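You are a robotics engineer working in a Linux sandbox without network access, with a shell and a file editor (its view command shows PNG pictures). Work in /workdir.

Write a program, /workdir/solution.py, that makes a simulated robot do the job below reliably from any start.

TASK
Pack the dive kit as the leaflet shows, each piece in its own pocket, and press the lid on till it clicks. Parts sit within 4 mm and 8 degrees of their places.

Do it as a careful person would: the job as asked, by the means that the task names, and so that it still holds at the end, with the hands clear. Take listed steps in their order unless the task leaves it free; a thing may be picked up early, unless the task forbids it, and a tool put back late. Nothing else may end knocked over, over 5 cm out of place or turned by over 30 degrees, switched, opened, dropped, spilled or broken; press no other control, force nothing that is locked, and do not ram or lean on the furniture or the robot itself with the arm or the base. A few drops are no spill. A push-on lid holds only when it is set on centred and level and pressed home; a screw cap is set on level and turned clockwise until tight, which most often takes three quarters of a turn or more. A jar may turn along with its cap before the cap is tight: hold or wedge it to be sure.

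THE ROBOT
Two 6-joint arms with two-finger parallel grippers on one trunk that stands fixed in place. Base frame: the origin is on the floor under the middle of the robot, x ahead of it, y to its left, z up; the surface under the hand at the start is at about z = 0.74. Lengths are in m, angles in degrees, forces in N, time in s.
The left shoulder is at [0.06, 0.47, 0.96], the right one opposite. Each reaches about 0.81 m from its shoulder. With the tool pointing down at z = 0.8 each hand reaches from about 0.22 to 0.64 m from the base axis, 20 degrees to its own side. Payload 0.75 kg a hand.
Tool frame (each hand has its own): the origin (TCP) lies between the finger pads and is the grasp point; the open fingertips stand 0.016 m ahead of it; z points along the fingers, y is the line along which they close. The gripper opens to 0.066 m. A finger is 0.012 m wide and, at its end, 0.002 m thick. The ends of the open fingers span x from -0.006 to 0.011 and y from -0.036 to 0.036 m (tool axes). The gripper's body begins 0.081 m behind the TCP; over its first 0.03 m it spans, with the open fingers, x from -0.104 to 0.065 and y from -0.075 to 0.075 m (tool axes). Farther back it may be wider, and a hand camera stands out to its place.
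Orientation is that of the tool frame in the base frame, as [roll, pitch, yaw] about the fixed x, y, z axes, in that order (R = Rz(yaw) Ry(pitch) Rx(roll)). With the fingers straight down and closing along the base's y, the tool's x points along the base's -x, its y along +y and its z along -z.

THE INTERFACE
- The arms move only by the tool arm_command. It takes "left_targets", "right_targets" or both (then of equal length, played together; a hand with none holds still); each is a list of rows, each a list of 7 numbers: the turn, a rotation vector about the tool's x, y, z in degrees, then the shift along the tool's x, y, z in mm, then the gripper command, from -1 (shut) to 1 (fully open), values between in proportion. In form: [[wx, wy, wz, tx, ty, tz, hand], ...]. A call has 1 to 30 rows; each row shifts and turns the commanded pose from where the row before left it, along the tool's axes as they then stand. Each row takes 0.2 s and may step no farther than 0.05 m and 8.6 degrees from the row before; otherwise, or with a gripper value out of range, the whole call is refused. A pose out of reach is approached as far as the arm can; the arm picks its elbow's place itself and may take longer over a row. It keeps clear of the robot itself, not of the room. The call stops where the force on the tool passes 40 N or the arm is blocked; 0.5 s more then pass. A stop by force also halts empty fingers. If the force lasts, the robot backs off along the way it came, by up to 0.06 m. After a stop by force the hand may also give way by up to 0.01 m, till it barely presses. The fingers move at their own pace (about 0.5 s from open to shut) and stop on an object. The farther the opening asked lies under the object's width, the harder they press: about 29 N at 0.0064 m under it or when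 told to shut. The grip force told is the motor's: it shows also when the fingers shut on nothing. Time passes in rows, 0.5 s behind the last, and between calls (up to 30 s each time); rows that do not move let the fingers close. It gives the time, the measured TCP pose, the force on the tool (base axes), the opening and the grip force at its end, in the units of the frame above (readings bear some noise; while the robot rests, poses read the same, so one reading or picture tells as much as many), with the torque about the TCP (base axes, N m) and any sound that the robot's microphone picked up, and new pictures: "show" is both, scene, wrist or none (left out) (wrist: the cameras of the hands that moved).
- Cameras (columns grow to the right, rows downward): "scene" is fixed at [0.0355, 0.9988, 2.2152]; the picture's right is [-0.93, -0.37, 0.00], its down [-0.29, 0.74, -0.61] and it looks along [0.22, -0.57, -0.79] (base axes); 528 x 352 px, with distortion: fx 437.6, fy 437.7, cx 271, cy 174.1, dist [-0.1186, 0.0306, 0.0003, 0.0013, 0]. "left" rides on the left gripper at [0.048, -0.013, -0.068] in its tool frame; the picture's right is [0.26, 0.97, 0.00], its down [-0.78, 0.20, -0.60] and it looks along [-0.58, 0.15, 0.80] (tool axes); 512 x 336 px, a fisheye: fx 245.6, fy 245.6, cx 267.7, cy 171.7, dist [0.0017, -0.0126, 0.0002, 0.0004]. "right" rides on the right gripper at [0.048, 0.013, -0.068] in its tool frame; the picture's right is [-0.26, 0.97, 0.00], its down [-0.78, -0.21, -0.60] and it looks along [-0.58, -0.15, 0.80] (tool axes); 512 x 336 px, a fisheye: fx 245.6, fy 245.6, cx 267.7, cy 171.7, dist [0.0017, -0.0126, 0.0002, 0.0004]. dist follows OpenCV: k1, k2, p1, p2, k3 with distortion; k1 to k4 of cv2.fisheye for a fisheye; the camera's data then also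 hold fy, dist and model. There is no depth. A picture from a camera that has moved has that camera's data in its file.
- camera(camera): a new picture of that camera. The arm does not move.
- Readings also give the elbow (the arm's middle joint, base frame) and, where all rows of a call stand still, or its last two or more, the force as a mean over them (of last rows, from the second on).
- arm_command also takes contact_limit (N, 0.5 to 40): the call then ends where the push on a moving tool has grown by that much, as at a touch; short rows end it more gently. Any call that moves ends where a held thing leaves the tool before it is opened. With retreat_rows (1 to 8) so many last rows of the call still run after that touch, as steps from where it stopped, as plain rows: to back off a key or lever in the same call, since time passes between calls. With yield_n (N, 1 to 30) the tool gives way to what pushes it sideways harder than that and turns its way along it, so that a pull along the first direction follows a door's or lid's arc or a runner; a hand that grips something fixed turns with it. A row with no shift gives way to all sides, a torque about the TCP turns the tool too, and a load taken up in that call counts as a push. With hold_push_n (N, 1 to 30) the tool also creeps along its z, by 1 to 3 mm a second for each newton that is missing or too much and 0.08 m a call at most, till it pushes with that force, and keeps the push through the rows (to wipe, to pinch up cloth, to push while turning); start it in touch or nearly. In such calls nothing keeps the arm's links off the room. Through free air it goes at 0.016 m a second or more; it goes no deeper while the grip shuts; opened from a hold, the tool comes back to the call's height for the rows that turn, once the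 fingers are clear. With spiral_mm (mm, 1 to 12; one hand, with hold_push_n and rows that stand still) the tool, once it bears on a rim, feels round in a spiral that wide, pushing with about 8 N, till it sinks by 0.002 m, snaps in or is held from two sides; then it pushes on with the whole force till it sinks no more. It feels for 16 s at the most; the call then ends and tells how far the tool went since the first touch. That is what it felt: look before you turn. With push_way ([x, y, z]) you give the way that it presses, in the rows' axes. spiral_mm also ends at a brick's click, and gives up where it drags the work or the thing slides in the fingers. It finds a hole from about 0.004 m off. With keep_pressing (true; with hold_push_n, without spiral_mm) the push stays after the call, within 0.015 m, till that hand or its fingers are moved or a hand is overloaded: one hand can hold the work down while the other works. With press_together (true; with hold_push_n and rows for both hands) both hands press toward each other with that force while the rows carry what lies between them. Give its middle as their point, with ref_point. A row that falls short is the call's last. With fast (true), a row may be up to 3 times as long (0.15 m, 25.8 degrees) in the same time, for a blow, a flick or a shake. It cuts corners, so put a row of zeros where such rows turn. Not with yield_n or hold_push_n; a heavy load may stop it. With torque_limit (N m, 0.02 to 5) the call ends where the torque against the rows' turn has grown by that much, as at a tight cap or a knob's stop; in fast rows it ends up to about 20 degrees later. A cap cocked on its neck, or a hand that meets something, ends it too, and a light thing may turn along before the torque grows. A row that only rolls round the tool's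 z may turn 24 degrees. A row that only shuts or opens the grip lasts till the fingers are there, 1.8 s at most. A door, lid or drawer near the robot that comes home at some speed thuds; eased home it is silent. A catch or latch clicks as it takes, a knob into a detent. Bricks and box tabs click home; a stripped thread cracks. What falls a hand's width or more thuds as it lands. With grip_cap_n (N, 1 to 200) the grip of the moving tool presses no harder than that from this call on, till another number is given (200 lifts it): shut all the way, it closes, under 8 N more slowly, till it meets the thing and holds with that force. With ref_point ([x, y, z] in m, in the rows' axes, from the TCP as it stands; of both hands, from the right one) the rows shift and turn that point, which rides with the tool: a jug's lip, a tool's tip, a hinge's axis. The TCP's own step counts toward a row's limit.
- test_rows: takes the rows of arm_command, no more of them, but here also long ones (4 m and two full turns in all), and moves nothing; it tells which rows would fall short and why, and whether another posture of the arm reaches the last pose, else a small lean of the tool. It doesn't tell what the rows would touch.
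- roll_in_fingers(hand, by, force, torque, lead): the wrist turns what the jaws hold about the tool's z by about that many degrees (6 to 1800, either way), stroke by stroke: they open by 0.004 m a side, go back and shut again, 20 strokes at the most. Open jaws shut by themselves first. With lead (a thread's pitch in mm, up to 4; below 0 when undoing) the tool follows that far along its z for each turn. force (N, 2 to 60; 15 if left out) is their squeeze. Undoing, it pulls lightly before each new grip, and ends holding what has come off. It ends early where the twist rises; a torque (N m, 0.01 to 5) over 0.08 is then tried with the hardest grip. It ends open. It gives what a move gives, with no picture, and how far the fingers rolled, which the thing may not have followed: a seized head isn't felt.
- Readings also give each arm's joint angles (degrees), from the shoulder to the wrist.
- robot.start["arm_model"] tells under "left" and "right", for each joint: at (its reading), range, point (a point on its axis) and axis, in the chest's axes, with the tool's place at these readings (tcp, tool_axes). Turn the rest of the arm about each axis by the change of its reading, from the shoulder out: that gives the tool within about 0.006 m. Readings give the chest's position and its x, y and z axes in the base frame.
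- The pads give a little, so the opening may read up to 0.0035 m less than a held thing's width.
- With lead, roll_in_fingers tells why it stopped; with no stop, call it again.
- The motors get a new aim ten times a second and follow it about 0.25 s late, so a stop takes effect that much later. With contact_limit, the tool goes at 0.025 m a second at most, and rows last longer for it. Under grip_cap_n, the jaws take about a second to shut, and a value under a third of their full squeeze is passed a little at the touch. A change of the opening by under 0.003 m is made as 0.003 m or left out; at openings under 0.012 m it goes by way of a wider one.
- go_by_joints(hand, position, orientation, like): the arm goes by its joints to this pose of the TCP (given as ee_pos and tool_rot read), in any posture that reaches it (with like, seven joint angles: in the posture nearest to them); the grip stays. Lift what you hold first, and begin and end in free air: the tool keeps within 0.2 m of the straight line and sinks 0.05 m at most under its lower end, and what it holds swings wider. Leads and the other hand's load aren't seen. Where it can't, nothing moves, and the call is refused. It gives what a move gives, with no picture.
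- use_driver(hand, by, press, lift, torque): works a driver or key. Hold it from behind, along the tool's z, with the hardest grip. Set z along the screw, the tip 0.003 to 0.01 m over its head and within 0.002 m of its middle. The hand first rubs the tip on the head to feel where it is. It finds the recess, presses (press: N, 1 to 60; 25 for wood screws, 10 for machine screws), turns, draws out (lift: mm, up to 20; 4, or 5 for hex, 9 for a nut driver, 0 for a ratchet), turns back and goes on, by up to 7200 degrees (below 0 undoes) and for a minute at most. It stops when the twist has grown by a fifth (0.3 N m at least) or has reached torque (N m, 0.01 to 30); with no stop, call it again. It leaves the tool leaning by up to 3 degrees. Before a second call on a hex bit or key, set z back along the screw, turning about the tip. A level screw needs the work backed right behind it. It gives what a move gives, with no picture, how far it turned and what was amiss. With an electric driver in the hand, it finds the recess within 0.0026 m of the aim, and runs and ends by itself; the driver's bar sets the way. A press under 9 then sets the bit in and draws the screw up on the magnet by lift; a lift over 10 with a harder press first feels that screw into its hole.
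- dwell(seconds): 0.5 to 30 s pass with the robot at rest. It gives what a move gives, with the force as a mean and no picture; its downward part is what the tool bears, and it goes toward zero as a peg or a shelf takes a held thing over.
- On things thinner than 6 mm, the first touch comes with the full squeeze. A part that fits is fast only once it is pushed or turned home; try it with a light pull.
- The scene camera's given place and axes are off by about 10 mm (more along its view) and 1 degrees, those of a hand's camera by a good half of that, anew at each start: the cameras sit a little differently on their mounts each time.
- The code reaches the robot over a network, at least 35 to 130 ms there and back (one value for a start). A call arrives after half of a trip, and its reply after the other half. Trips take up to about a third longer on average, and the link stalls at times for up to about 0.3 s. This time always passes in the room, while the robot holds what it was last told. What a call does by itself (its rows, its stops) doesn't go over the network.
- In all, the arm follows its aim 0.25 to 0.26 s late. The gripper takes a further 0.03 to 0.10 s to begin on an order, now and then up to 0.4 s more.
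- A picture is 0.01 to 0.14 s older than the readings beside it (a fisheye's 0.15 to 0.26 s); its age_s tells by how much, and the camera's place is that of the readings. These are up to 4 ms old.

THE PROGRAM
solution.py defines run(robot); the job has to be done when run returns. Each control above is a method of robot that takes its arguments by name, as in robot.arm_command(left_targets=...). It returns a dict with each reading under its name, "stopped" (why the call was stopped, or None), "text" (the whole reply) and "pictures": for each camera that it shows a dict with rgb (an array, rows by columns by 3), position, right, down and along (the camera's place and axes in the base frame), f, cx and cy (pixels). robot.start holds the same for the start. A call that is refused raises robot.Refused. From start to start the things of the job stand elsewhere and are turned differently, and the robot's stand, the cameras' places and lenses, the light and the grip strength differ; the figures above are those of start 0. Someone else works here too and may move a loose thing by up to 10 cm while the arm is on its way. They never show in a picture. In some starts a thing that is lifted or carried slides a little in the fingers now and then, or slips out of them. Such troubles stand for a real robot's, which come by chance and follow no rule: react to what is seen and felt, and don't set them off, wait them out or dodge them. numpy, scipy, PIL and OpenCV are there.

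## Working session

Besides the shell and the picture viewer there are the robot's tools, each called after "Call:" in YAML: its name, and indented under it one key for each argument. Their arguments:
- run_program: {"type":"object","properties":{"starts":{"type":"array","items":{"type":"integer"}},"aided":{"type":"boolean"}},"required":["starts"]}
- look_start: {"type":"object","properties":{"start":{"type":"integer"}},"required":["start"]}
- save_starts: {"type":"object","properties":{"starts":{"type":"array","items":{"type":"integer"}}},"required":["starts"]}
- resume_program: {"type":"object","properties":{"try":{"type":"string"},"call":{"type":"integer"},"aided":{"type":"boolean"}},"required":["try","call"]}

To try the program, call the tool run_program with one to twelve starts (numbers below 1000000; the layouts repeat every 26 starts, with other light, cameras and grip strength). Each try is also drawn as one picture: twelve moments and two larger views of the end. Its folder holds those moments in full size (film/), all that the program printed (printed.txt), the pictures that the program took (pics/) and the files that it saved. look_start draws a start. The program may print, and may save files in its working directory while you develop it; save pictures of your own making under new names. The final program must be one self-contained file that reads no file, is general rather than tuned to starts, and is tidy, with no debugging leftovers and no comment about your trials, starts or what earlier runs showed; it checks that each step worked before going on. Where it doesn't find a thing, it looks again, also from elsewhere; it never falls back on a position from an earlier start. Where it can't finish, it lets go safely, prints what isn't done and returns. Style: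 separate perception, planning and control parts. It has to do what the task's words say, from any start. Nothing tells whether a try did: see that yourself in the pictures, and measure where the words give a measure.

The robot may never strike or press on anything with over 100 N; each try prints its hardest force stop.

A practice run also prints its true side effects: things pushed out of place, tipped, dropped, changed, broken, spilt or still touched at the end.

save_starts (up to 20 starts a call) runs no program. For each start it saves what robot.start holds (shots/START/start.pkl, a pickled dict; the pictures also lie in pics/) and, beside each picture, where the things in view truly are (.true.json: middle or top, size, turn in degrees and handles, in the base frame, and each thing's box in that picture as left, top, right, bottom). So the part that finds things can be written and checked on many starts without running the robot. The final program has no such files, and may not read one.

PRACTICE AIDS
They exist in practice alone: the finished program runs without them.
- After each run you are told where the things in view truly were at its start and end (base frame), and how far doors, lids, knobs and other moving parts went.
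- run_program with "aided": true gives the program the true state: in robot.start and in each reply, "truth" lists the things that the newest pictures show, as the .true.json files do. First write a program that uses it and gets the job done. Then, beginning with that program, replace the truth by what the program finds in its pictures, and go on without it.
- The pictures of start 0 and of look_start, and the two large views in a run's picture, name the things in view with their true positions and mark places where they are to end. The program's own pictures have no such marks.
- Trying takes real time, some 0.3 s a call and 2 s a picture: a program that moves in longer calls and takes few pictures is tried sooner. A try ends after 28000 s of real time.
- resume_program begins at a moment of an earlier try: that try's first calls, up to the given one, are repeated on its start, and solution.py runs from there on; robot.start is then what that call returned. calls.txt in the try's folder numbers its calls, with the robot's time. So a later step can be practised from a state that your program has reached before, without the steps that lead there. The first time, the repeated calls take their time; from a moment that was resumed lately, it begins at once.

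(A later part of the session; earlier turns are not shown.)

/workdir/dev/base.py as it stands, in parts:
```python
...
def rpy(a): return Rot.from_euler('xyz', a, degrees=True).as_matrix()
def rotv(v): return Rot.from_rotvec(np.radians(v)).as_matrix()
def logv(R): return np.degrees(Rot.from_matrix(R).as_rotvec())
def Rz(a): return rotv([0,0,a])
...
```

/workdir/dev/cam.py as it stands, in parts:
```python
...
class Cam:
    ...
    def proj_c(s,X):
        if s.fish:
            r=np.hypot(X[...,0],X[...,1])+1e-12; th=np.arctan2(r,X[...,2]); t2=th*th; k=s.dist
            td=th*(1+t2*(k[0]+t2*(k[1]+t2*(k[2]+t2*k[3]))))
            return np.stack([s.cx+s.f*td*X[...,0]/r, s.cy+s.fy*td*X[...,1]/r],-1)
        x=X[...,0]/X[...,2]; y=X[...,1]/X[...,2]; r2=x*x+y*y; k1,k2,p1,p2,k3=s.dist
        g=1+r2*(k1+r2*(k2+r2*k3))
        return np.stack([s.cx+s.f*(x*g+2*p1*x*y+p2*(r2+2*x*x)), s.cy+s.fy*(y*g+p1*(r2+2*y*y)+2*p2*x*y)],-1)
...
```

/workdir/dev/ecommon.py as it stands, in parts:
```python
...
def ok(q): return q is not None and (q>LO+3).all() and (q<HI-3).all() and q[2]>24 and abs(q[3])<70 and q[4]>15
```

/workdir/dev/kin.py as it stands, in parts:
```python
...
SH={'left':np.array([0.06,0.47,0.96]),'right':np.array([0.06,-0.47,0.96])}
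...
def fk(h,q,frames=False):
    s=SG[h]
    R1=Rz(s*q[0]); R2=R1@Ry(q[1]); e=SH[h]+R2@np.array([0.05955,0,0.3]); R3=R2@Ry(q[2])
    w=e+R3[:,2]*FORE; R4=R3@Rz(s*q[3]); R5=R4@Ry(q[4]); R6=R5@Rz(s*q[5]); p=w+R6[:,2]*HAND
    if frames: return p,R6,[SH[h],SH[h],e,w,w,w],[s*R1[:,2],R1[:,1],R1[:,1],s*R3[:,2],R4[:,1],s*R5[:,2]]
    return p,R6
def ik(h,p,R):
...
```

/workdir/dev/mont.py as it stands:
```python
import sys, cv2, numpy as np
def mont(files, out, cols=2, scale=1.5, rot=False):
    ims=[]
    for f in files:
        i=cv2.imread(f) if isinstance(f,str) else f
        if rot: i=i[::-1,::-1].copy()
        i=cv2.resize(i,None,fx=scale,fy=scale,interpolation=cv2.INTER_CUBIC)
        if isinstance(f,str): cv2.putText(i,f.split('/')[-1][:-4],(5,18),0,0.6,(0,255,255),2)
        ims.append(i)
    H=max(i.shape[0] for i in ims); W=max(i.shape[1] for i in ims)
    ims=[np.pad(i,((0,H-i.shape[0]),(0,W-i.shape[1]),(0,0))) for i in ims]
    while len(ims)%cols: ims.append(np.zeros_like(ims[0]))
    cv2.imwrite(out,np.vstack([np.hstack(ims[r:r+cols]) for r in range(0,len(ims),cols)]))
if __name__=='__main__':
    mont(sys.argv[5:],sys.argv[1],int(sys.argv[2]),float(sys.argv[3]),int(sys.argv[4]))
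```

View /workdir/view/a.png

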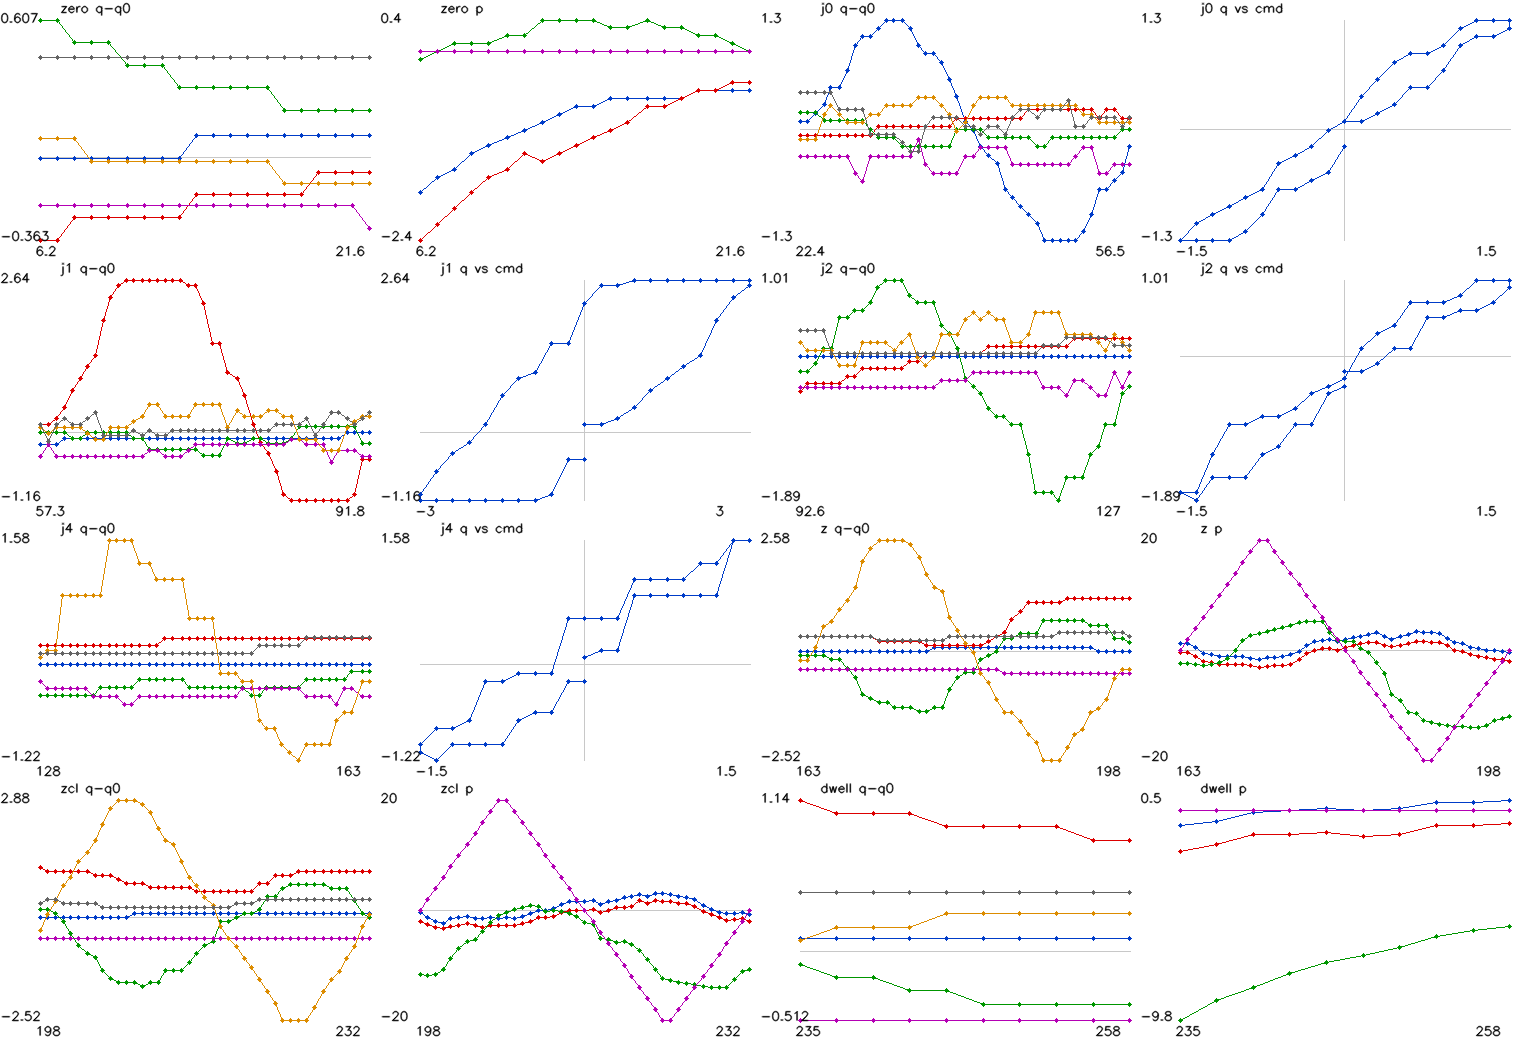

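```bash
cd /workdir; cat > dev/fing0.py <<'EOF'
import sys; sys.path.insert(0,'dev')
from kin import *; from cam import *; from mont import mont
ims=[]
for s in (0,4,9):
    log=pickle.load(open(f'runs/005_start{s}/log.pkl','rb'))
    for h in ('left','right'):
        L=[l[2] for l in log[1:] if h in l[2].get('pictures',{})]
        if s==0: print([l[h+'_gripper_width'] for l in L])
        if s==4: ims+= [L[i]['pictures'][h]['rgb'][::-1,::-1,::-1].copy() for i in (0,2,3)]
mont(ims,'view/a.png',3,1.2)
EOF
python3 dev/fing0.py
```

```text
[0.066, 0.0431, 0.0201, 0.0, 0.0657, 0.0657, 0.0657, 0.0, 0.0657, 0.0657, 0.0, 0.0657, 0.0657, 0.0, 0.066, 0.066, 0.0, 0.0657, 0.0657, 0.0, 0.066, 0.066, 0.0, 0.0657, 0.0657, 0.0, 0.0657]
[0.066, 0.0431, 0.0201, 0.0, 0.0657, 0.0657, 0.0657, 0.0, 0.0657, 0.0657, 0.0, 0.0657, 0.0657, 0.0, 0.0657, 0.0657, 0.0, 0.0657, 0.0657, 0.0, 0.0657, 0.0657, 0.0, 0.066, 0.066, 0.0, 0.0657]
```

View /workdir/view/a.png

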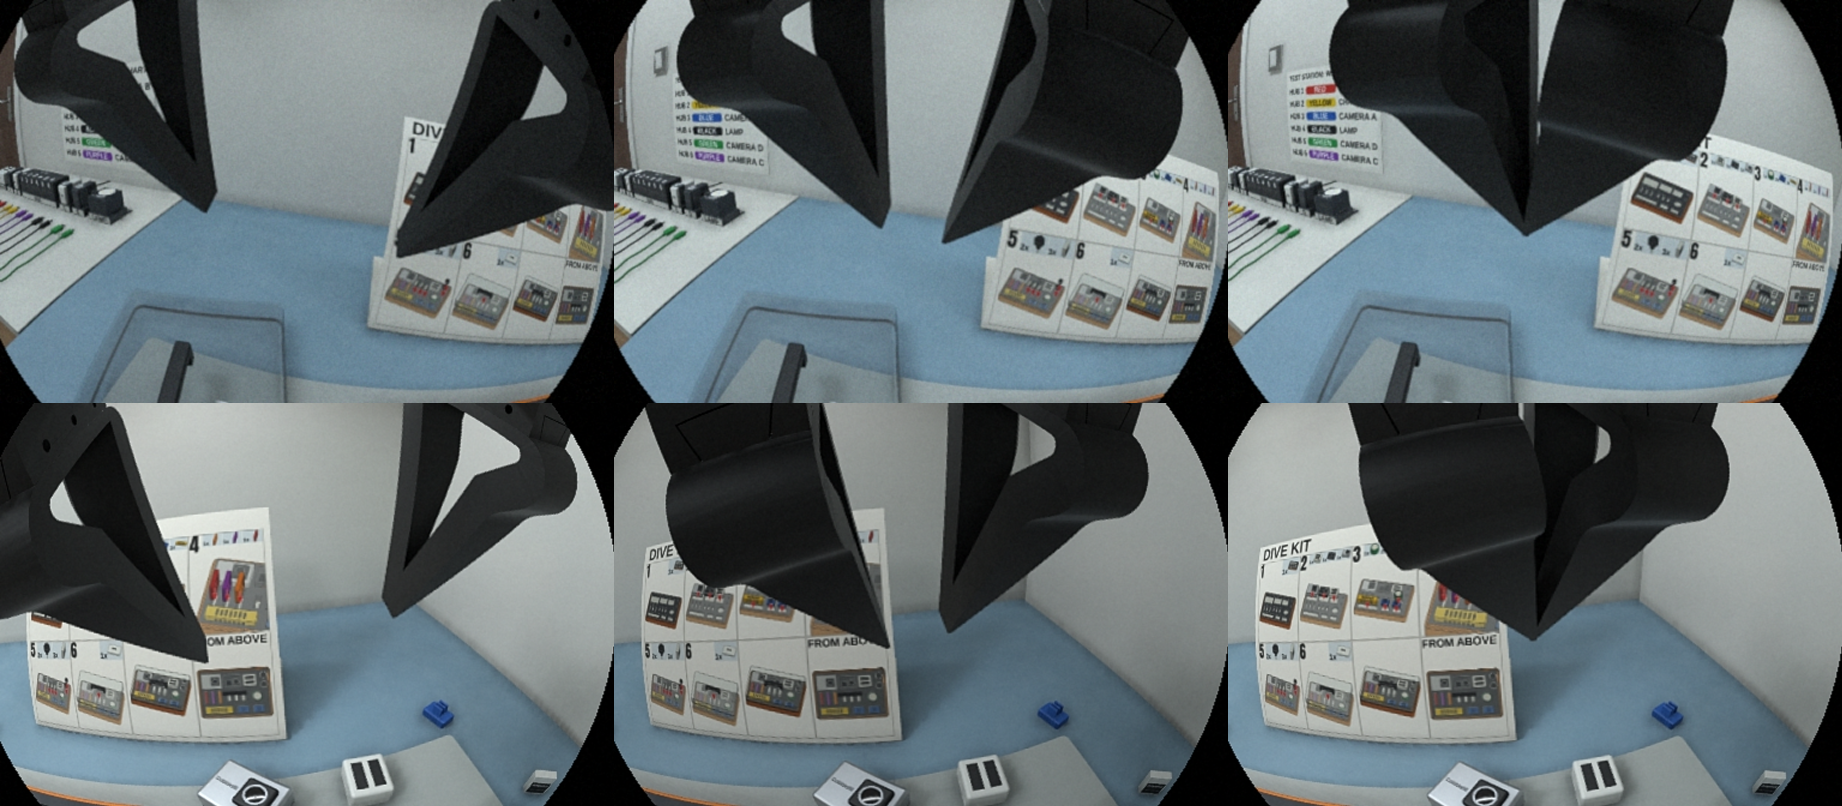

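```bash
cd /workdir; cat > dev/caseba.py <<'EOF'
import sys; sys.path.insert(0,'dev')
from kin import *; from cam import *; from mont import mont
from scipy.optimize import least_squares
from scipy.sparse import lil_matrix
# u v su sv floor ; su<0 => round
POCK=np.array([[-88,54,83,61,26],[-5,54,69,49,18],[64.5,54,53,47,16],[119,72,-11,11,0],[119,36,-11,11,0],
 [-114.6,-11,13,55,0],[-86.5,-11,13,55,0],[-58.4,-11,13,55,0],[-22,-11,14,35,0],[6,-11,14,35,0],[34,-11,14,35,0],[88,-11,-43,43,16],
 [-67,-67,113,31,14],[31,-67,43,29,12],[92,-67,43,29,12],[0,0,272,182,0]],float)
ZT=0.780
def outline(p,z,n_per=None,fr=None):
    u,v,a,b=p[:4]
    if a<0:
        t=fr*2*np.pi; X=np.c_[u+b/2*np.cos(t),v+b/2*np.sin(t),0*t+z]; T=np.c_[-np.sin(t),np.cos(t),0*t]
    else:
        side=np.floor(fr).astype(int); f=(fr-side)*2-1
        cx=np.array([1,0,-1,0])[side]; cy=np.array([0,1,0,-1])[side]
        T=np.c_[-cy,cx,0*cx].astype(float); X=np.c_[u+a/2*(cx+T[:,0]*f),v+b/2*(cy+T[:,1]*f),0*f+z]
    return X/1000,T
FR=[]
for p in POCK:
    if p[2]<0: n=max(10,int(p[3]*np.pi/4)); FR.append(np.arange(n)/n)
    else:
        l=[]
        for s,L in enumerate([p[3],p[2],p[3],p[2]]):
            m=(8 if L>150 else 2.5)/L; l.append(s+np.linspace(m,1-m,max(2,int(L/4))))
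        FR.append(np.concatenate(l))
def model(P):
    X=[];T=[];I=[];F=[]
    for i,p in enumerate(P):
        for fl in ([0,1] if POCK[i,4]>0 else [0]):
            x,t=outline(p,-p[4]*fl,fr=FR[i]); X.append(x);T.append(t);I+= [i]*len(x);F+=[fl]*len(x)
    return np.vstack(X),np.vstack(T),np.array(I),np.array(F)
def visible(P,X,I,F,E):
    Y=X+(E-X)*((0-X[:,2])/(E[2]-X[:,2]))[:,None]; d=np.abs(Y[:,:2]*1000-P[I,:2])
    ins=np.where(P[I,2]<0,np.hypot(*d.T)<P[I,3]/2-1,(d[:,0]<P[I,2]/2-1)&(d[:,1]<P[I,3]/2-1))
    return (F==0)|ins
def measure(c,R,E,X,T,reach,mask):
    d=X-E; L=np.linalg.norm(d,axis=1); N=np.cross(T,d); N/=np.linalg.norm(N,axis=1)[:,None]
    s=np.arange(-reach-1,reach+1.01,0.5); prof=0
    for a in (-1,0,1):
        Q=X[:,None]+(N[:,None]*s[None,:,None]+a*T[:,None])*(L/c.f)[:,None,None]
        uv=c.proj_c((Q-E)@R).astype(np.float32); prof=prof+cv2.remap(c.img,uv[...,0],uv[...,1],cv2.INTER_LINEAR)/3
    uv=c.proj_c(d@R); iu=np.clip(uv.round().astype(int),0,[511,335]); ok=mask[iu[:,1],iu[:,0]]
    g=np.linalg.norm(prof[:,2:]-prof[:,:-2],axis=2); ss=s[1:-1]
    pk=np.zeros_like(g,bool); pk[:,1:-1]=(g[:,1:-1]>=g[:,2:])&(g[:,1:-1]>g[:,:-2])
    sc=np.minimum(g,25)*pk*np.exp(-0.5*(ss/(reach*0.7))**2); k=np.clip(sc.argmax(1),1,len(ss)-2); r=np.arange(len(X))
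    a,b,cc=g[r,k-1],g[r,k],g[r,k+1]; off=ss[k]+0.5*np.clip(0.5*(a-cc)/(a-2*b+cc-1e-9),-1,1)
    ok&=(b>5)&pk[r,k]
    M=d+N*(off*L/c.f)[:,None]; Nn=np.cross(T,M); Nn/=np.linalg.norm(Nn,axis=1)[:,None]
    return ok,Nn@R
def prep(log,h):
    L=[l[2] for l in log[1:] if h in l[2].get('pictures',{})]
    masks={}
    for op in (0,1):
        st=np.array([l['pictures'][h]['rgb'].max(2) for l in L if (l[h+'_gripper_width']>0.06 if op else l[h+'_gripper_width']<0.003)])
        m=(np.sort(st,0)[-1]<75); m=cv2.morphologyEx(m.astype(np.uint8),cv2.MORPH_CLOSE,np.ones((9,9))); m[[0,-1]]=1; m[:,[0,-1]]=1
        masks[op]=cv2.dilate(m,np.ones((9,9)))==0
    out=[]
    for l in L[5:]:
        c=Cam(l['pictures'][h]); c.img=c.rgb.astype(np.float32); c.mask=masks[int(l[h+'_gripper_width']>0.06)]; c.l=l; c.h=h; out.append(c)
    return out
def coarse(c,R,E):
    X,T,I,F=model(POCK); k=(F==0); X=X[k][::2];T=T[k][::2]
    g=cv2.GaussianBlur(np.sqrt(c.img)*16,(0,0),2.0); gx=cv2.Sobel(g,-1,1,0)/8; gy=cv2.Sobel(g,-1,0,1)/8
    J=np.dstack([(gx*gx).sum(2),(gx*gy).sum(2),(gy*gy).sum(2)]); J/=(J[...,0]+J[...,2]+4)[...,None]
    J=np.dstack([J[...,0]-J[...,2],2*J[...,1]])*c.mask[...,None]
    best=(-1e9,)
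    d=(X-E)@R; t=c.proj_c(d+T@R*1e-3)-c.proj_c(d); t/=np.linalg.norm(t,axis=1)[:,None]; w=np.c_[t[:,1]**2-t[:,0]**2,-2*t[:,0]*t[:,1]]
    g1=np.arange(-8,8.1,0.6); W=np.array([(a,b,cc) for a in g1 for b in g1 for cc in (-6,-4,-2,0,2,4,6)]); Rs=Rot.from_rotvec(np.radians(W)).as_matrix()
    for sc in (-0.012,-0.004,0.004,0.012):
        uv=c.proj_c((d+[0,0,sc])@Rs).astype(np.float32); v=(cv2.remap(J.astype(np.float32),uv[...,0],uv[...,1],cv2.INTER_LINEAR)*w).sum((1,2))
        if v.max()>best[0]: best=(v.max(),Rs[v.argmax()],sc)
    return R@best[1],E-R[:,2]*best[2]
def refine(c,P,R,E,reaches=(8,6,4,3,2,2)):
    X,T,I,F=model(P)
    for reach in reaches:
        vis=visible(P,X,I,F,E); ok,N=measure(c,R,E,X,T,reach,c.mask); ok&=vis
        if reach>3: ok&=F==0
        def res(x): d=(X[ok]-E-x[3:]/1000)@(R@rotv(x[:3])); return (d*N[ok]).sum(1)/np.linalg.norm(d,axis=1)*c.f
        r=least_squares(lambda x:np.r_[res(x),x*0.1],np.zeros(6),loss='cauchy',f_scale=max(0.4,reach/4)); R=R@rotv(r.x[:3]); E=E+r.x[3:]/1000
    iu=np.clip(c.proj_c((X-E)@R).round().astype(int),0,[511,335]); nv=(vis&c.mask[iu[:,1],iu[:,0]]).sum()
    c.ok=ok;c.N=N;c.Rc=R;c.E=E; c.inl=(np.abs(r.fun[:-6])<0.7).sum(); c.q=c.inl/max(nv,1)
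def overlay(c,P,sc=2):
    X,T,I,F=model(P); im=cv2.resize(c.rgb[...,::-1],None,fx=sc,fy=sc,interpolation=cv2.INTER_CUBIC).copy()
    v=visible(P,X,I,F,c.E)
    for u,o in zip(c.proj_c((X[v]-c.E)@c.Rc),c.ok[v]): cv2.circle(im,tuple(((u+0.5)*sc-0.5).round().astype(int)),1,(0,255,0) if o else (0,0,255),-1)
    return im
if __name__=='__main__':
    C=[]
    for s in (0,4,9):
        log=pickle.load(open(f'runs/005_start{s}/log.pkl','rb'))
        O=np.array([0.56 if s==9 else 0.51,0.03,ZT]); RC=Rz(-90)
        for h in ('left','right'):
            for c in prep(log,h):
                c.s=s; c.O=O; R,E=coarse(c,RC.T@c.R,RC.T@(c.p-O)); refine(c,POCK,R,E); C.append(c)
    print(np.round([c.q for c in C],2))
    pickle.dump(C,open('dev/C.pkl','wb'))
    mont([overlay(c,POCK,1) for c in C[::11]],'view/a.png',3,1)
EOF
time python3 dev/caseba.py
```

```text
[0.55 0.61 0.64 0.52 0.6  0.55 0.56 0.5  0.5  0.51 0.52 0.57 0.53 0.59
 0.6  0.55 0.54 0.61 0.49 0.52 0.53 0.5  0.47 0.55 0.55 0.46 0.51 0.47
 0.48 0.5  0.57 0.51 0.6  0.45 0.54 0.58 0.45 0.57 0.47 0.47 0.54 0.59
 0.57 0.64 0.53 0.6  0.8  0.56 0.55 0.49 0.61 0.57 0.59 0.67 0.59 0.5
 0.59 0.59 0.5  0.54 0.49 0.82 0.44 0.48 0.66 0.58 0.44 0.68 0.66 0.58
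 0.57 0.55 0.58 0.6  0.52 0.54 0.61 0.57 0.59 0.45 0.53 0.56 0.55 0.38
 0.5  0.5  0.67 0.45 0.38 0.55 0.42 0.55 0.69 0.55 0.57 0.56 0.62 0.51
 0.38 0.58 0.62 0.53 0.4  0.55 0.52 0.54 0.64 0.59 0.54 0.53 0.53 0.51
 0.59 0.47 0.53 0.61 0.47 0.66 0.57 0.58 0.55 0.62 0.59 0.55 0.68 0.55
 0.5  0.62 0.57 0.47 0.59 0.55]
real	0m58.437s
user	0m52.453s
sys	0m9.695s
```

View /workdir/view/a.png

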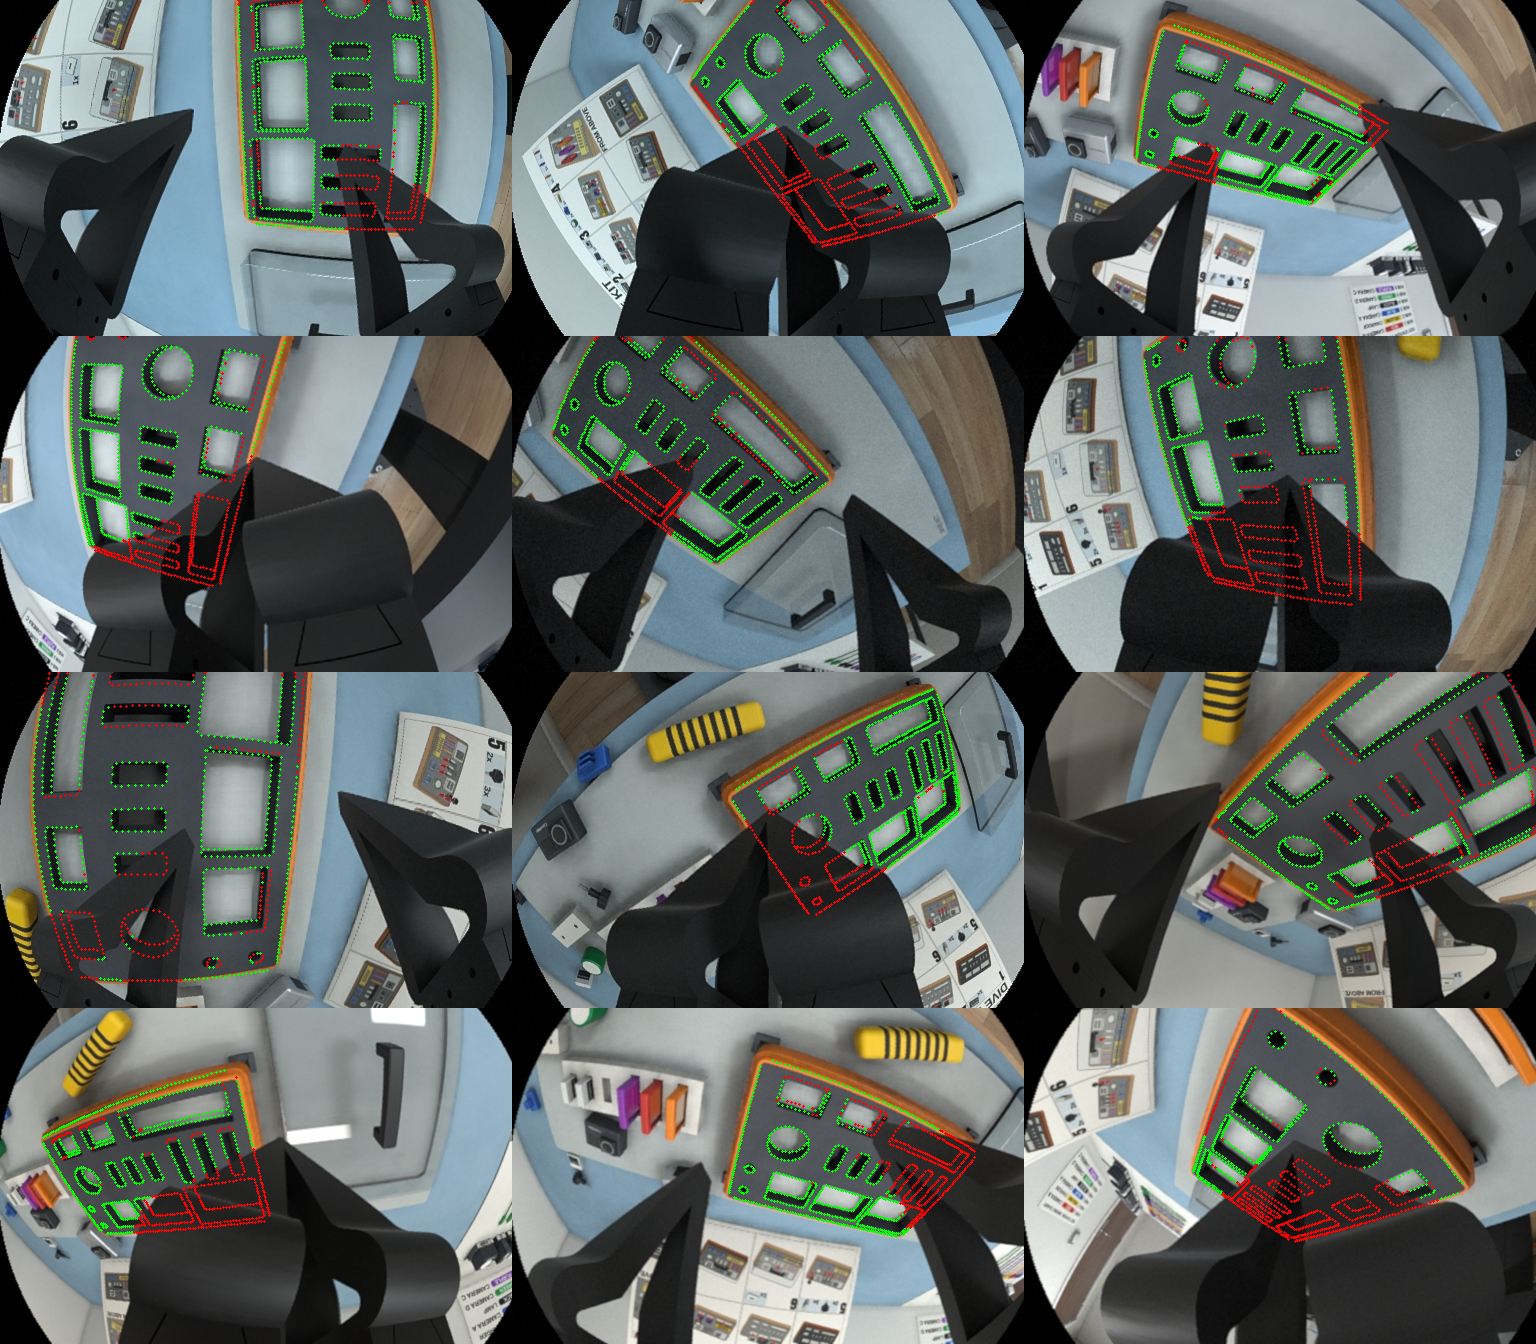

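```bash
cd /workdir; cat > dev/caseba2.py <<'EOF'
import sys; sys.path.insert(0,'dev')
from caseba import *
C=pickle.load(open('dev/C.pkl','rb'))
P=POCK.copy()
np.set_printoptions(suppress=True,linewidth=160)
for it in range(7):
    X,T,I,F=model(P); JX=[]
    for k in range(P.size):
        Q=P.copy(); Q.flat[k]+=1; JX.append(model(Q)[0]-X)
    JX=np.array(JX); H=np.eye(P.size)*0.02; g=-0.02*(P-POCK).ravel()
    for c in C:
        refine(c,P,c.Rc,c.E,(5,3,2) if it<3 else (2,))
        ok,N=measure(c,c.Rc,c.E,X,T,5 if it<3 else 2,c.mask); ok&=visible(P,X,I,F,c.E)
        d=X[ok]-c.E; L=np.linalg.norm(d,axis=1); Nw=N[ok]@c.Rc.T*(c.f/L)[:,None]; r=(d*Nw).sum(1)
        w=1/(1+(r/(1.5 if it<3 else 0.5))**2)
        A=np.einsum('kni,ni->nk',JX[:,ok],Nw); B=np.c_[Nw,np.cross(d,Nw)]
        A=A-B@np.linalg.solve((B.T*w)@B+np.eye(6)*1e-3,(B.T*w)@A)
        H+=(A.T*w)@A; g-=(A.T*w)@r
    # gauge: scale by pocket centres, centre by foam outline
    for v in (np.eye(P.size)[15*5],np.eye(P.size)[15*5+1]): H+=1e6*np.outer(v,v); g-=1e6*v*(v@P.ravel())
    v=np.zeros(P.shape); v[:15,:2]=POCK[:15,:2]; v=v.ravel()/np.linalg.norm(v); H+=1e6*np.outer(v,v)
    P+=np.linalg.solve(H,g).reshape(P.shape)
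    print(it,np.mean([c.q for c in C]),np.min([c.q for c in C]))
print(np.round(P,2))
pickle.dump((C,P),open('dev/C2.pkl','wb'))
mont([overlay(c,P,2) for c in C[66::22]][:2],'view/a.png',1,1)
EOF
time python3 dev/caseba2.py
```

```text
0 0.5508620918250619 0.37702503681885124
1 0.8126208173891585 0.4442307692307692
2 0.9281582941782583 0.44493392070484583
3 0.9447627451475633 0.3920704845814978
4 0.9450156959977635 0.36656891495601174
5 0.9456306735506271 0.35777126099706746
6 0.9465419966784394 0.3548387096774194
[[ -89.06   50.48   83.68   61.49   21.81]
 [  -4.01   50.47   68.52   49.33   13.67]
 [  64.78   50.54   52.23   46.15   13.66]
 [ 119.41   68.86  -11.     11.06    0.  ]
 [ 119.43   30.37  -11.     11.16    0.  ]
 [-116.37  -14.36   11.49   54.1     0.  ]
 [ -88.07  -14.33   11.58   54.12    0.  ]
 [ -59.72  -14.32   11.59   54.12    0.  ]
 [ -22.31  -14.27   12.66   33.82    0.  ]
 [   6.06  -14.3    12.61   33.9     0.  ]
 [  34.36  -14.29   12.62   33.89    0.  ]
 [  89.06  -14.27  -43.     41.95   15.86]
 [ -68.83  -66.95  113.02   30.44   14.93]
 [  30.37  -66.94   42.19   28.     10.82]
 [  91.07  -66.95   42.11   28.02   10.81]
 [   0.      0.    272.42  181.71    0.  ]]
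real	0m24.030s
user	0m45.830s
sys	0m0.786s
```

View /workdir/view/a.png

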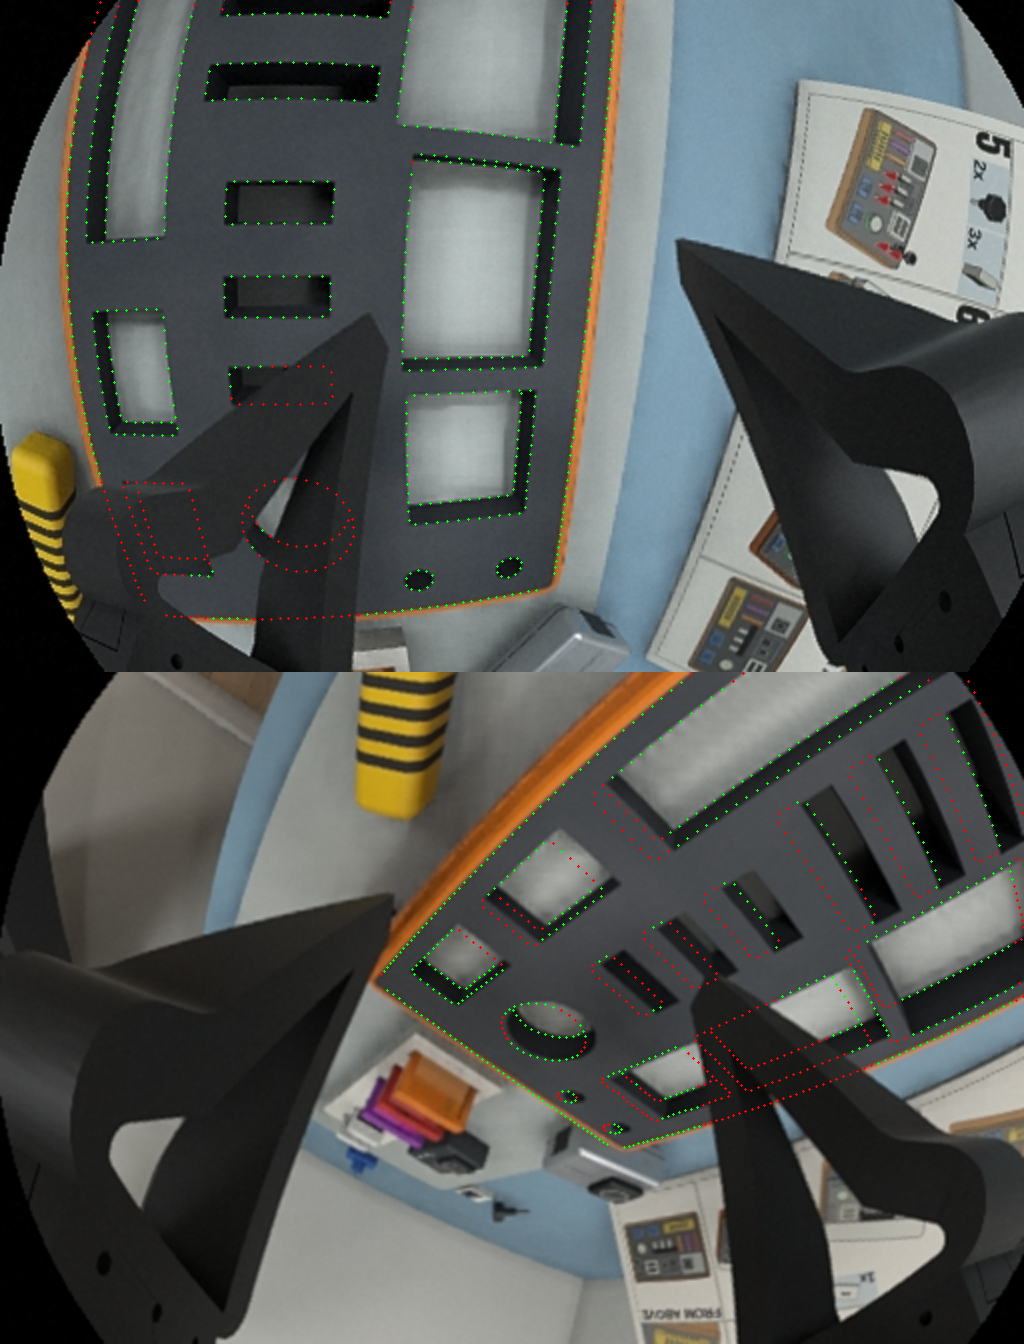

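```bash
cd /workdir; cat > dev/errm.py <<'EOF'
import sys; sys.path.insert(0,'dev')
from caseba import *
np.set_printoptions(suppress=True,linewidth=180,precision=2)
C,P=pickle.load(open('dev/C2.pkl','rb')); SC=1.012; RC=Rz(-90)
C=[c for c in C if c.q>0.85]; print(len(C))
def grav(h,q):
    p,R,Pp,A=fk(h,q,True); e=Pp[2]; w=Pp[3]
    coms=[(1,0.8,(Pp[1]+e)/2+0),(2,0.8,(e+w)/2),(4,0.4,w+R[:,2]*0.04),(5,0.6,w+R@[-0.015,0,0.10])]
    return np.array([sum(np.cross(c-Pp[j],[0,0,-9.81*m])@A[j] for k,m,c in coms if k>=j) for j in range(6)])
G={}
for c in C:
    h=c.h; p,R=np.array(c.l[h+'_ee_pos']),rpy(c.l[h+'_tool_rot'])
    c.mp=R.T@(c.p-p); c.mR=R.T@c.R
    G.setdefault((c.s,h),[]).append(c)
for (s,h),L in G.items():
    mp=np.mean([c.mp for c in L],0); mR=Rot.from_matrix([c.mR for c in L]).mean().as_matrix()
    if s==0: print(h,mp*1000,np.round(mR,4).tolist(),np.std([c.mp for c in L],0)*1000)
    for c in L:
        R=c.R@mR.T; c.qq=ik(h,c.p-R@mp,R); c.g=grav(h,c.qq); c.mp0=mp; c.mR0=mR
        c.Et=c.O+RC@c.E/SC; c.Rt=RC@c.Rc
def resid(L,f):
    out=[]
    for c in L:
        E,R,dz=f(c); out.append(np.r_[(c.Et+[0,0,dz]-E)*1000,logv(c.Rt@R.T)*3])
    return np.array(out)
def mk(x,mode):
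    def f(c):
        q=c.qq+x[:6]
        if mode>=1: q=q+x[13:19]*c.g
        p,R=fk(c.h,q)
        if mode>=2:
            B=rotv(x[19:22]); p=SH[c.h]+B@(p-SH[c.h])+x[22:25]/1000; R=B@R
        return p+R@(c.mp0+x[6:9]/1000),R@c.mR0@rotv(x[9:12]),x[12]/1000
    return f
if __name__=='__main__':
  for k,L in G.items():
    print(k,'raw',resid(L,mk(np.zeros(30),0)).mean(0)/[1,1,1,3,3,3],resid(L,mk(np.zeros(30),0)).std(0)/[1,1,1,3,3,3])
    for mode in (0,1,2):
        pri=np.r_[[3]*6,[4]*3,[.5]*3,10,[.5,.5,.5,3,3,3],[1]*3,[5]*3]
        r=least_squares(lambda x:np.r_[resid(L,mk(x,mode)).ravel(),x/pri*0.5],np.zeros(25))
        print('  ',mode,resid(L,mk(r.x,mode)).std(0)/[1,1,1,3,3,3],'off',r.x[:6],'mount',r.x[6:12],'dz',r.x[12].round(1),r.x[13:19] if mode else '',r.x[19:] if mode>1 else '')
EOF
python3 dev/errm.py
```

```text
121
left [ 47.58 -12.62 -68.27] [[0.2559, -0.7757, -0.5769], [0.9667, 0.2055, 0.1525], [0.0003, -0.5967, 0.8024]] [0.22 0.17 0.15]
right [ 48.11  12.73 -68.34] [[-0.2566, -0.7759, -0.5763], [0.9665, -0.206, -0.1531], [0.0001, -0.5963, 0.8028]] [0.62 0.76 0.2 ]
(0, 'left') raw [-5.96 -1.8  -2.16 -1.28 -0.99  2.69] [2.19 3.52 1.73 0.94 0.55 0.7 ]
   0 [0.58 0.68 0.64 0.2  0.18 0.1 ] off [ 0.66 -1.06  1.1  -0.76 -2.03  3.59] mount [ 3.17 -1.56 -8.62 -0.28  0.32  0.13] dz 14.7  
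   1 [0.54 0.67 0.5  0.21 0.2  0.09] off [ 0.66 -1.22  0.5  -0.75 -2.01  3.57] mount [ 3.15 -1.61 -8.69 -0.28  0.33  0.13] dz 14.8 [ 0.    0.02  0.15 -0.14 -0.28  0.06] 
   2 [0.3  0.18 0.22 0.06 0.08 0.04] off [-0.03 -0.21  0.02 -0.27 -2.1   2.77] mount [ 2.99 -1.32 -6.73 -0.22  0.36  0.18] dz 7.3 [ 0.   -0.01  0.05 -0.24 -0.05  0.1 ] [ 0.3  -0.05  0.   -7.04 -1.36 -1.83]
(0, 'right') raw [-8.71 10.68 -4.17 -0.62 -4.01  0.22] [2.11 2.42 2.73 0.98 0.43 0.83]
   0 [0.71 0.83 0.62 0.21 0.24 0.11] off [ 2.13 -0.35  0.44 -4.48 -2.68  2.95] mount [-0.08  2.63 -7.74  0.08  0.34  0.31] dz 12.4  
   1 [0.69 0.85 0.5  0.21 0.24 0.12] off [ 2.13 -0.93  0.41 -4.48 -2.65  2.95] mount [-0.16  2.62 -7.55  0.07  0.35  0.32] dz 12.8 [ 0.    0.06  0.01  0.01  0.19 -0.13] 
   2 [0.3  0.16 0.2  0.04 0.08 0.04] off [ 1.04 -0.45  0.34 -3.89 -2.63  1.89] mount [-0.29  2.25 -6.38  0.07  0.29  0.24] dz 8.1 [-0.    0.03 -0.07 -0.15 -0.08  0.37] [-0.35 -0.06  0.12 -7.6   4.71 -2.03]
(4, 'left') raw [-2.21 -3.81 -8.43  1.99 -3.46 -2.67] [5.96 4.12 3.61 0.31 0.22 0.61]
   0 [0.49 0.53 0.45 0.13 0.18 0.08] off [ 1.64 -0.09  0.02 -3.8  -1.13 -0.17] mount [5.94 1.46 0.13 0.05 0.24 0.13] dz 9.5  
   1 [0.48 0.54 0.35 0.13 0.17 0.09] off [ 1.64 -0.59  0.46 -3.8  -0.98 -0.17] mount [ 5.97  1.44 -0.22  0.07  0.23  0.13] dz 10.8 [ 0.    0.05 -0.13 -0.1  -0.09  0.99] 
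   2 [0.21 0.19 0.24 0.04 0.05 0.04] off [ 0.78 -0.46 -0.27 -3.45 -0.97 -1.  ] mount [ 6.21  1.86 -1.32  0.    0.2   0.13] dz 8.6 [-0.    0.   -0.04 -0.26 -0.23  0.76] [ 0.59  0.31 -0.09 -5.22 -4.18 -2.14]
(4, 'right') raw [-4.8   1.64 -8.89 -3.48 -2.15  3.71] [3.71 4.92 3.26 0.43 0.58 0.68]
   0 [0.66 0.77 0.82 0.08 0.07 0.06] off [ 1.21  1.2  -1.17 -3.8   1.22 -1.61] mount [ 5.62  3.42 -0.65 -0.12  0.35  0.17] dz 3.2  
   1 [0.66 0.69 0.49 0.09 0.1  0.08] off [ 1.21  2.09 -0.57 -3.81  1.04 -1.6 ] mount [ 5.6   3.39 -0.68 -0.17  0.35  0.17] dz 1.8 [-0.   -0.08 -0.14  0.06  0.44 -0.58] 
   2 [0.21 0.31 0.28 0.06 0.04 0.05] off [ 1.    0.02 -0.19 -3.58  1.41 -1.75] mount [ 5.84  3.26 -2.68 -0.18  0.37  0.18] dz 7.3 [-0.   -0.01 -0.02 -0.11 -0.19  0.44] [-0.37  0.05  0.11  2.34  3.47 -1.82]
(9, 'left') raw [-5.74 -6.64 -6.55  2.72 -3.6  -4.34] [2.3  2.31 2.8  0.47 0.48 0.54]
   0 [0.63 0.76 0.73 0.12 0.13 0.15] off [ 1.77 -0.53  0.27 -3.89 -0.69 -1.93] mount [ 1.19 -3.72 -2.35 -0.08  0.34  0.37] dz 13.7  
   1 [0.63 0.74 0.5  0.14 0.13 0.15] off [ 1.77 -1.17 -0.4  -3.88 -0.62 -1.93] mount [ 1.23 -3.66 -2.18 -0.06  0.32  0.36] dz 14.1 [-0.    0.06  0.18 -0.05 -0.42  0.11] 
   2 [0.34 0.27 0.28 0.05 0.06 0.05] off [ 1.04  0.21 -0.65 -3.39 -0.93 -2.61] mount [ 1.28 -3.7  -2.47 -0.02  0.27  0.35] dz 6.9 [ 0.   -0.    0.02 -0.2  -0.13  0.17] [ 0.45  0.04 -0.12 -5.85 -2.06 -1.72]
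(9, 'right') raw [  1.91   4.75 -10.04  -1.08  -2.06   1.55] [2.35 2.5  2.03 0.33 0.28 0.34]
   0 [0.32 0.2  0.33 0.07 0.11 0.08] off [ 0.77 -0.2   0.1  -1.78 -0.84 -0.66] mount [-0.2  -2.61  4.36  0.39 -0.24 -0.16] dz 8.6  
   1 [0.31 0.2  0.31 0.08 0.1  0.08] off [ 0.77 -0.42 -0.03 -1.77 -0.78 -0.66] mount [-0.23 -2.64  4.6   0.39 -0.25 -0.16] dz 8.7 [ 0.    0.02  0.04  0.25 -0.15 -0.05] 
   2 [0.26 0.17 0.22 0.07 0.09 0.08] off [ 0.55 -0.38 -0.17 -1.89 -0.84 -0.81] mount [-0.2  -2.73  4.65  0.39 -0.25 -0.17] dz 6.3 [-0.    0.01  0.05  0.19 -0.08 -0.16] [ 0.01  0.24  0.06 -1.61  1.15 -1.59]
```

Call:
run_program:
  starts: [0]
  aided: true

```text
start 0: the program ran to its end; ended at 56 s after 29 calls; force stops 0; side effects: none; picture: runs/007_start0/film.png
truly, at the start (base frame, m): silver housing middle [0.61, -0.19, 0.768], turned -85.0 degrees; kit camera middle [0.65, -0.32, 0.763], turned 18.0 degrees; twin charger middle [0.64, -0.449, 0.762], turned 1.0 degrees; yellow float middle [0.389, -0.279, 0.762], turned -156.0 degrees; green dive light middle [0.315, -0.2, 0.76], turned -167.0 degrees; blue buckle middle [0.337, -0.359, 0.761], turned -178.0 degrees; blue buckle middle [0.553, -0.474, 0.758], turned 36.0 degrees; red filter middle [0.5, -0.21, 0.774], turned 0.0 degrees; purple filter middle [0.5, -0.24, 0.774], turned 0.0 degrees; orange filter middle [0.5, -0.18, 0.774], turned 0.0 degrees; white battery middle [0.583, -0.376, 0.765], turned -4.0 degrees; white battery middle [0.5, -0.315, 0.769], turned 0.0 degrees; white battery middle [0.5, -0.345, 0.769], turned 0.0 degrees; black knob screw middle [0.411, -0.587, 0.762], turned 22.0 degrees; black knob screw middle [0.482, -0.464, 0.761], turned 173.0 degrees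; clear case lid middle [0.475, 0.325, 0.779], turned 1.0 degrees
truly, at the end (base frame, m): silver housing middle [0.61, -0.19, 0.768], turned -85.0 degrees; kit camera middle [0.65, -0.32, 0.763], turned 18.0 degrees; twin charger middle [0.64, -0.449, 0.762], turned 1.0 degrees; yellow float middle [0.389, -0.279, 0.762], turned -156.0 degrees; green dive light middle [0.315, -0.2, 0.76], turned -167.0 degrees; blue buckle middle [0.337, -0.359, 0.761], turned -178.0 degrees; blue buckle middle [0.553, -0.474, 0.758], turned 36.0 degrees; red filter middle [0.5, -0.21, 0.774], turned 0.0 degrees; purple filter middle [0.5, -0.24, 0.774], turned 0.0 degrees; orange filter middle [0.5, -0.18, 0.774], turned 0.0 degrees; white battery middle [0.583, -0.376, 0.765], turned -4.0 degrees; white battery middle [0.5, -0.315, 0.769], turned 0.0 degrees; white battery middle [0.5, -0.345, 0.769], turned 0.0 degrees; black knob screw middle [0.411, -0.587, 0.762], turned 22.0 degrees; black knob screw middle [0.482, -0.464, 0.761], turned 173.0 degrees; clear case lid middle [0.475, 0.325, 0.779], turned 1.0 degrees
left cmd [0.38 0.25 1.  ] err mm [ 3.3 -0.8 -6. ] deg [0.2 0.9 0.1] F [11.0, -7.6, 2.5] q [34.2, 7.9, 0.0, 92.8, 0.4, 80.3, 34.2] t 2.0 None
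right cmd [ 0.4  -0.08  1.  ] err mm [-1.2 -1.1 -0.7] deg [ 0.  -0.3  0.1] F [-12.2, -15.2, -6.2] q [49.0, 33.7, 0.0, 52.0, -0.2, 94.1, 48.9] t 4.4 None
left cmd [0.38 0.15 1.08] err mm [-4.5  2.6  3.7] deg [-0.5 -0.2  0.3] F [-10.4, 4.2, -4.6] q [28.5, -2.3, 0.0, 102.2, 49.1, 57.9, -75.3] t 7.8 None
[48.91824886 34.37356329 50.65286224  0.         94.97357447 48.91824886]
[48.91824886 34.37356329 50.65286224  0.         94.97357447 48.91824886]
[48.91824886 34.37356329 50.65286224  0.         94.97357447 18.91824886]
[ 48.91824886  34.37356329  50.65286224   0.          94.97357447
 -11.08175114]
[ 48.91824886  34.37356329  50.65286224   0.          94.97357447
 -41.08175114]
[ 48.91824886  34.37356329  50.65286224   0.          94.97357447
 -41.08175114]
[ 48.91824886  34.37356329  50.65286224   0.          94.97357447
 -86.08175114]
[  48.91824886   34.37356329   50.65286224    0.           94.97357447
 -131.08175114]
[48.91824886 34.37356329 50.65286224  0.         94.97357447 93.91824886]
[ 48.91824886  34.37356329  50.65286224   0.          94.97357447
 138.91824886]
taken
```

```bash
cd /workdir; P=$(ls -d runs/007*); tail -n 8 $P/printed.txt | cut -c1-200; python3 dev/mont.py view/a.png 3 1.2 1 $(ls $P/pics/*_left.png | tail -n +2)
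```

```text
[ 48.91824886  34.37356329  50.65286224   0.          94.97357447
 -86.08175114]
[  48.91824886   34.37356329   50.65286224    0.           94.97357447
 -131.08175114]
[48.91824886 34.37356329 50.65286224  0.         94.97357447 93.91824886]
[ 48.91824886  34.37356329  50.65286224   0.          94.97357447
 138.91824886]
taken
```

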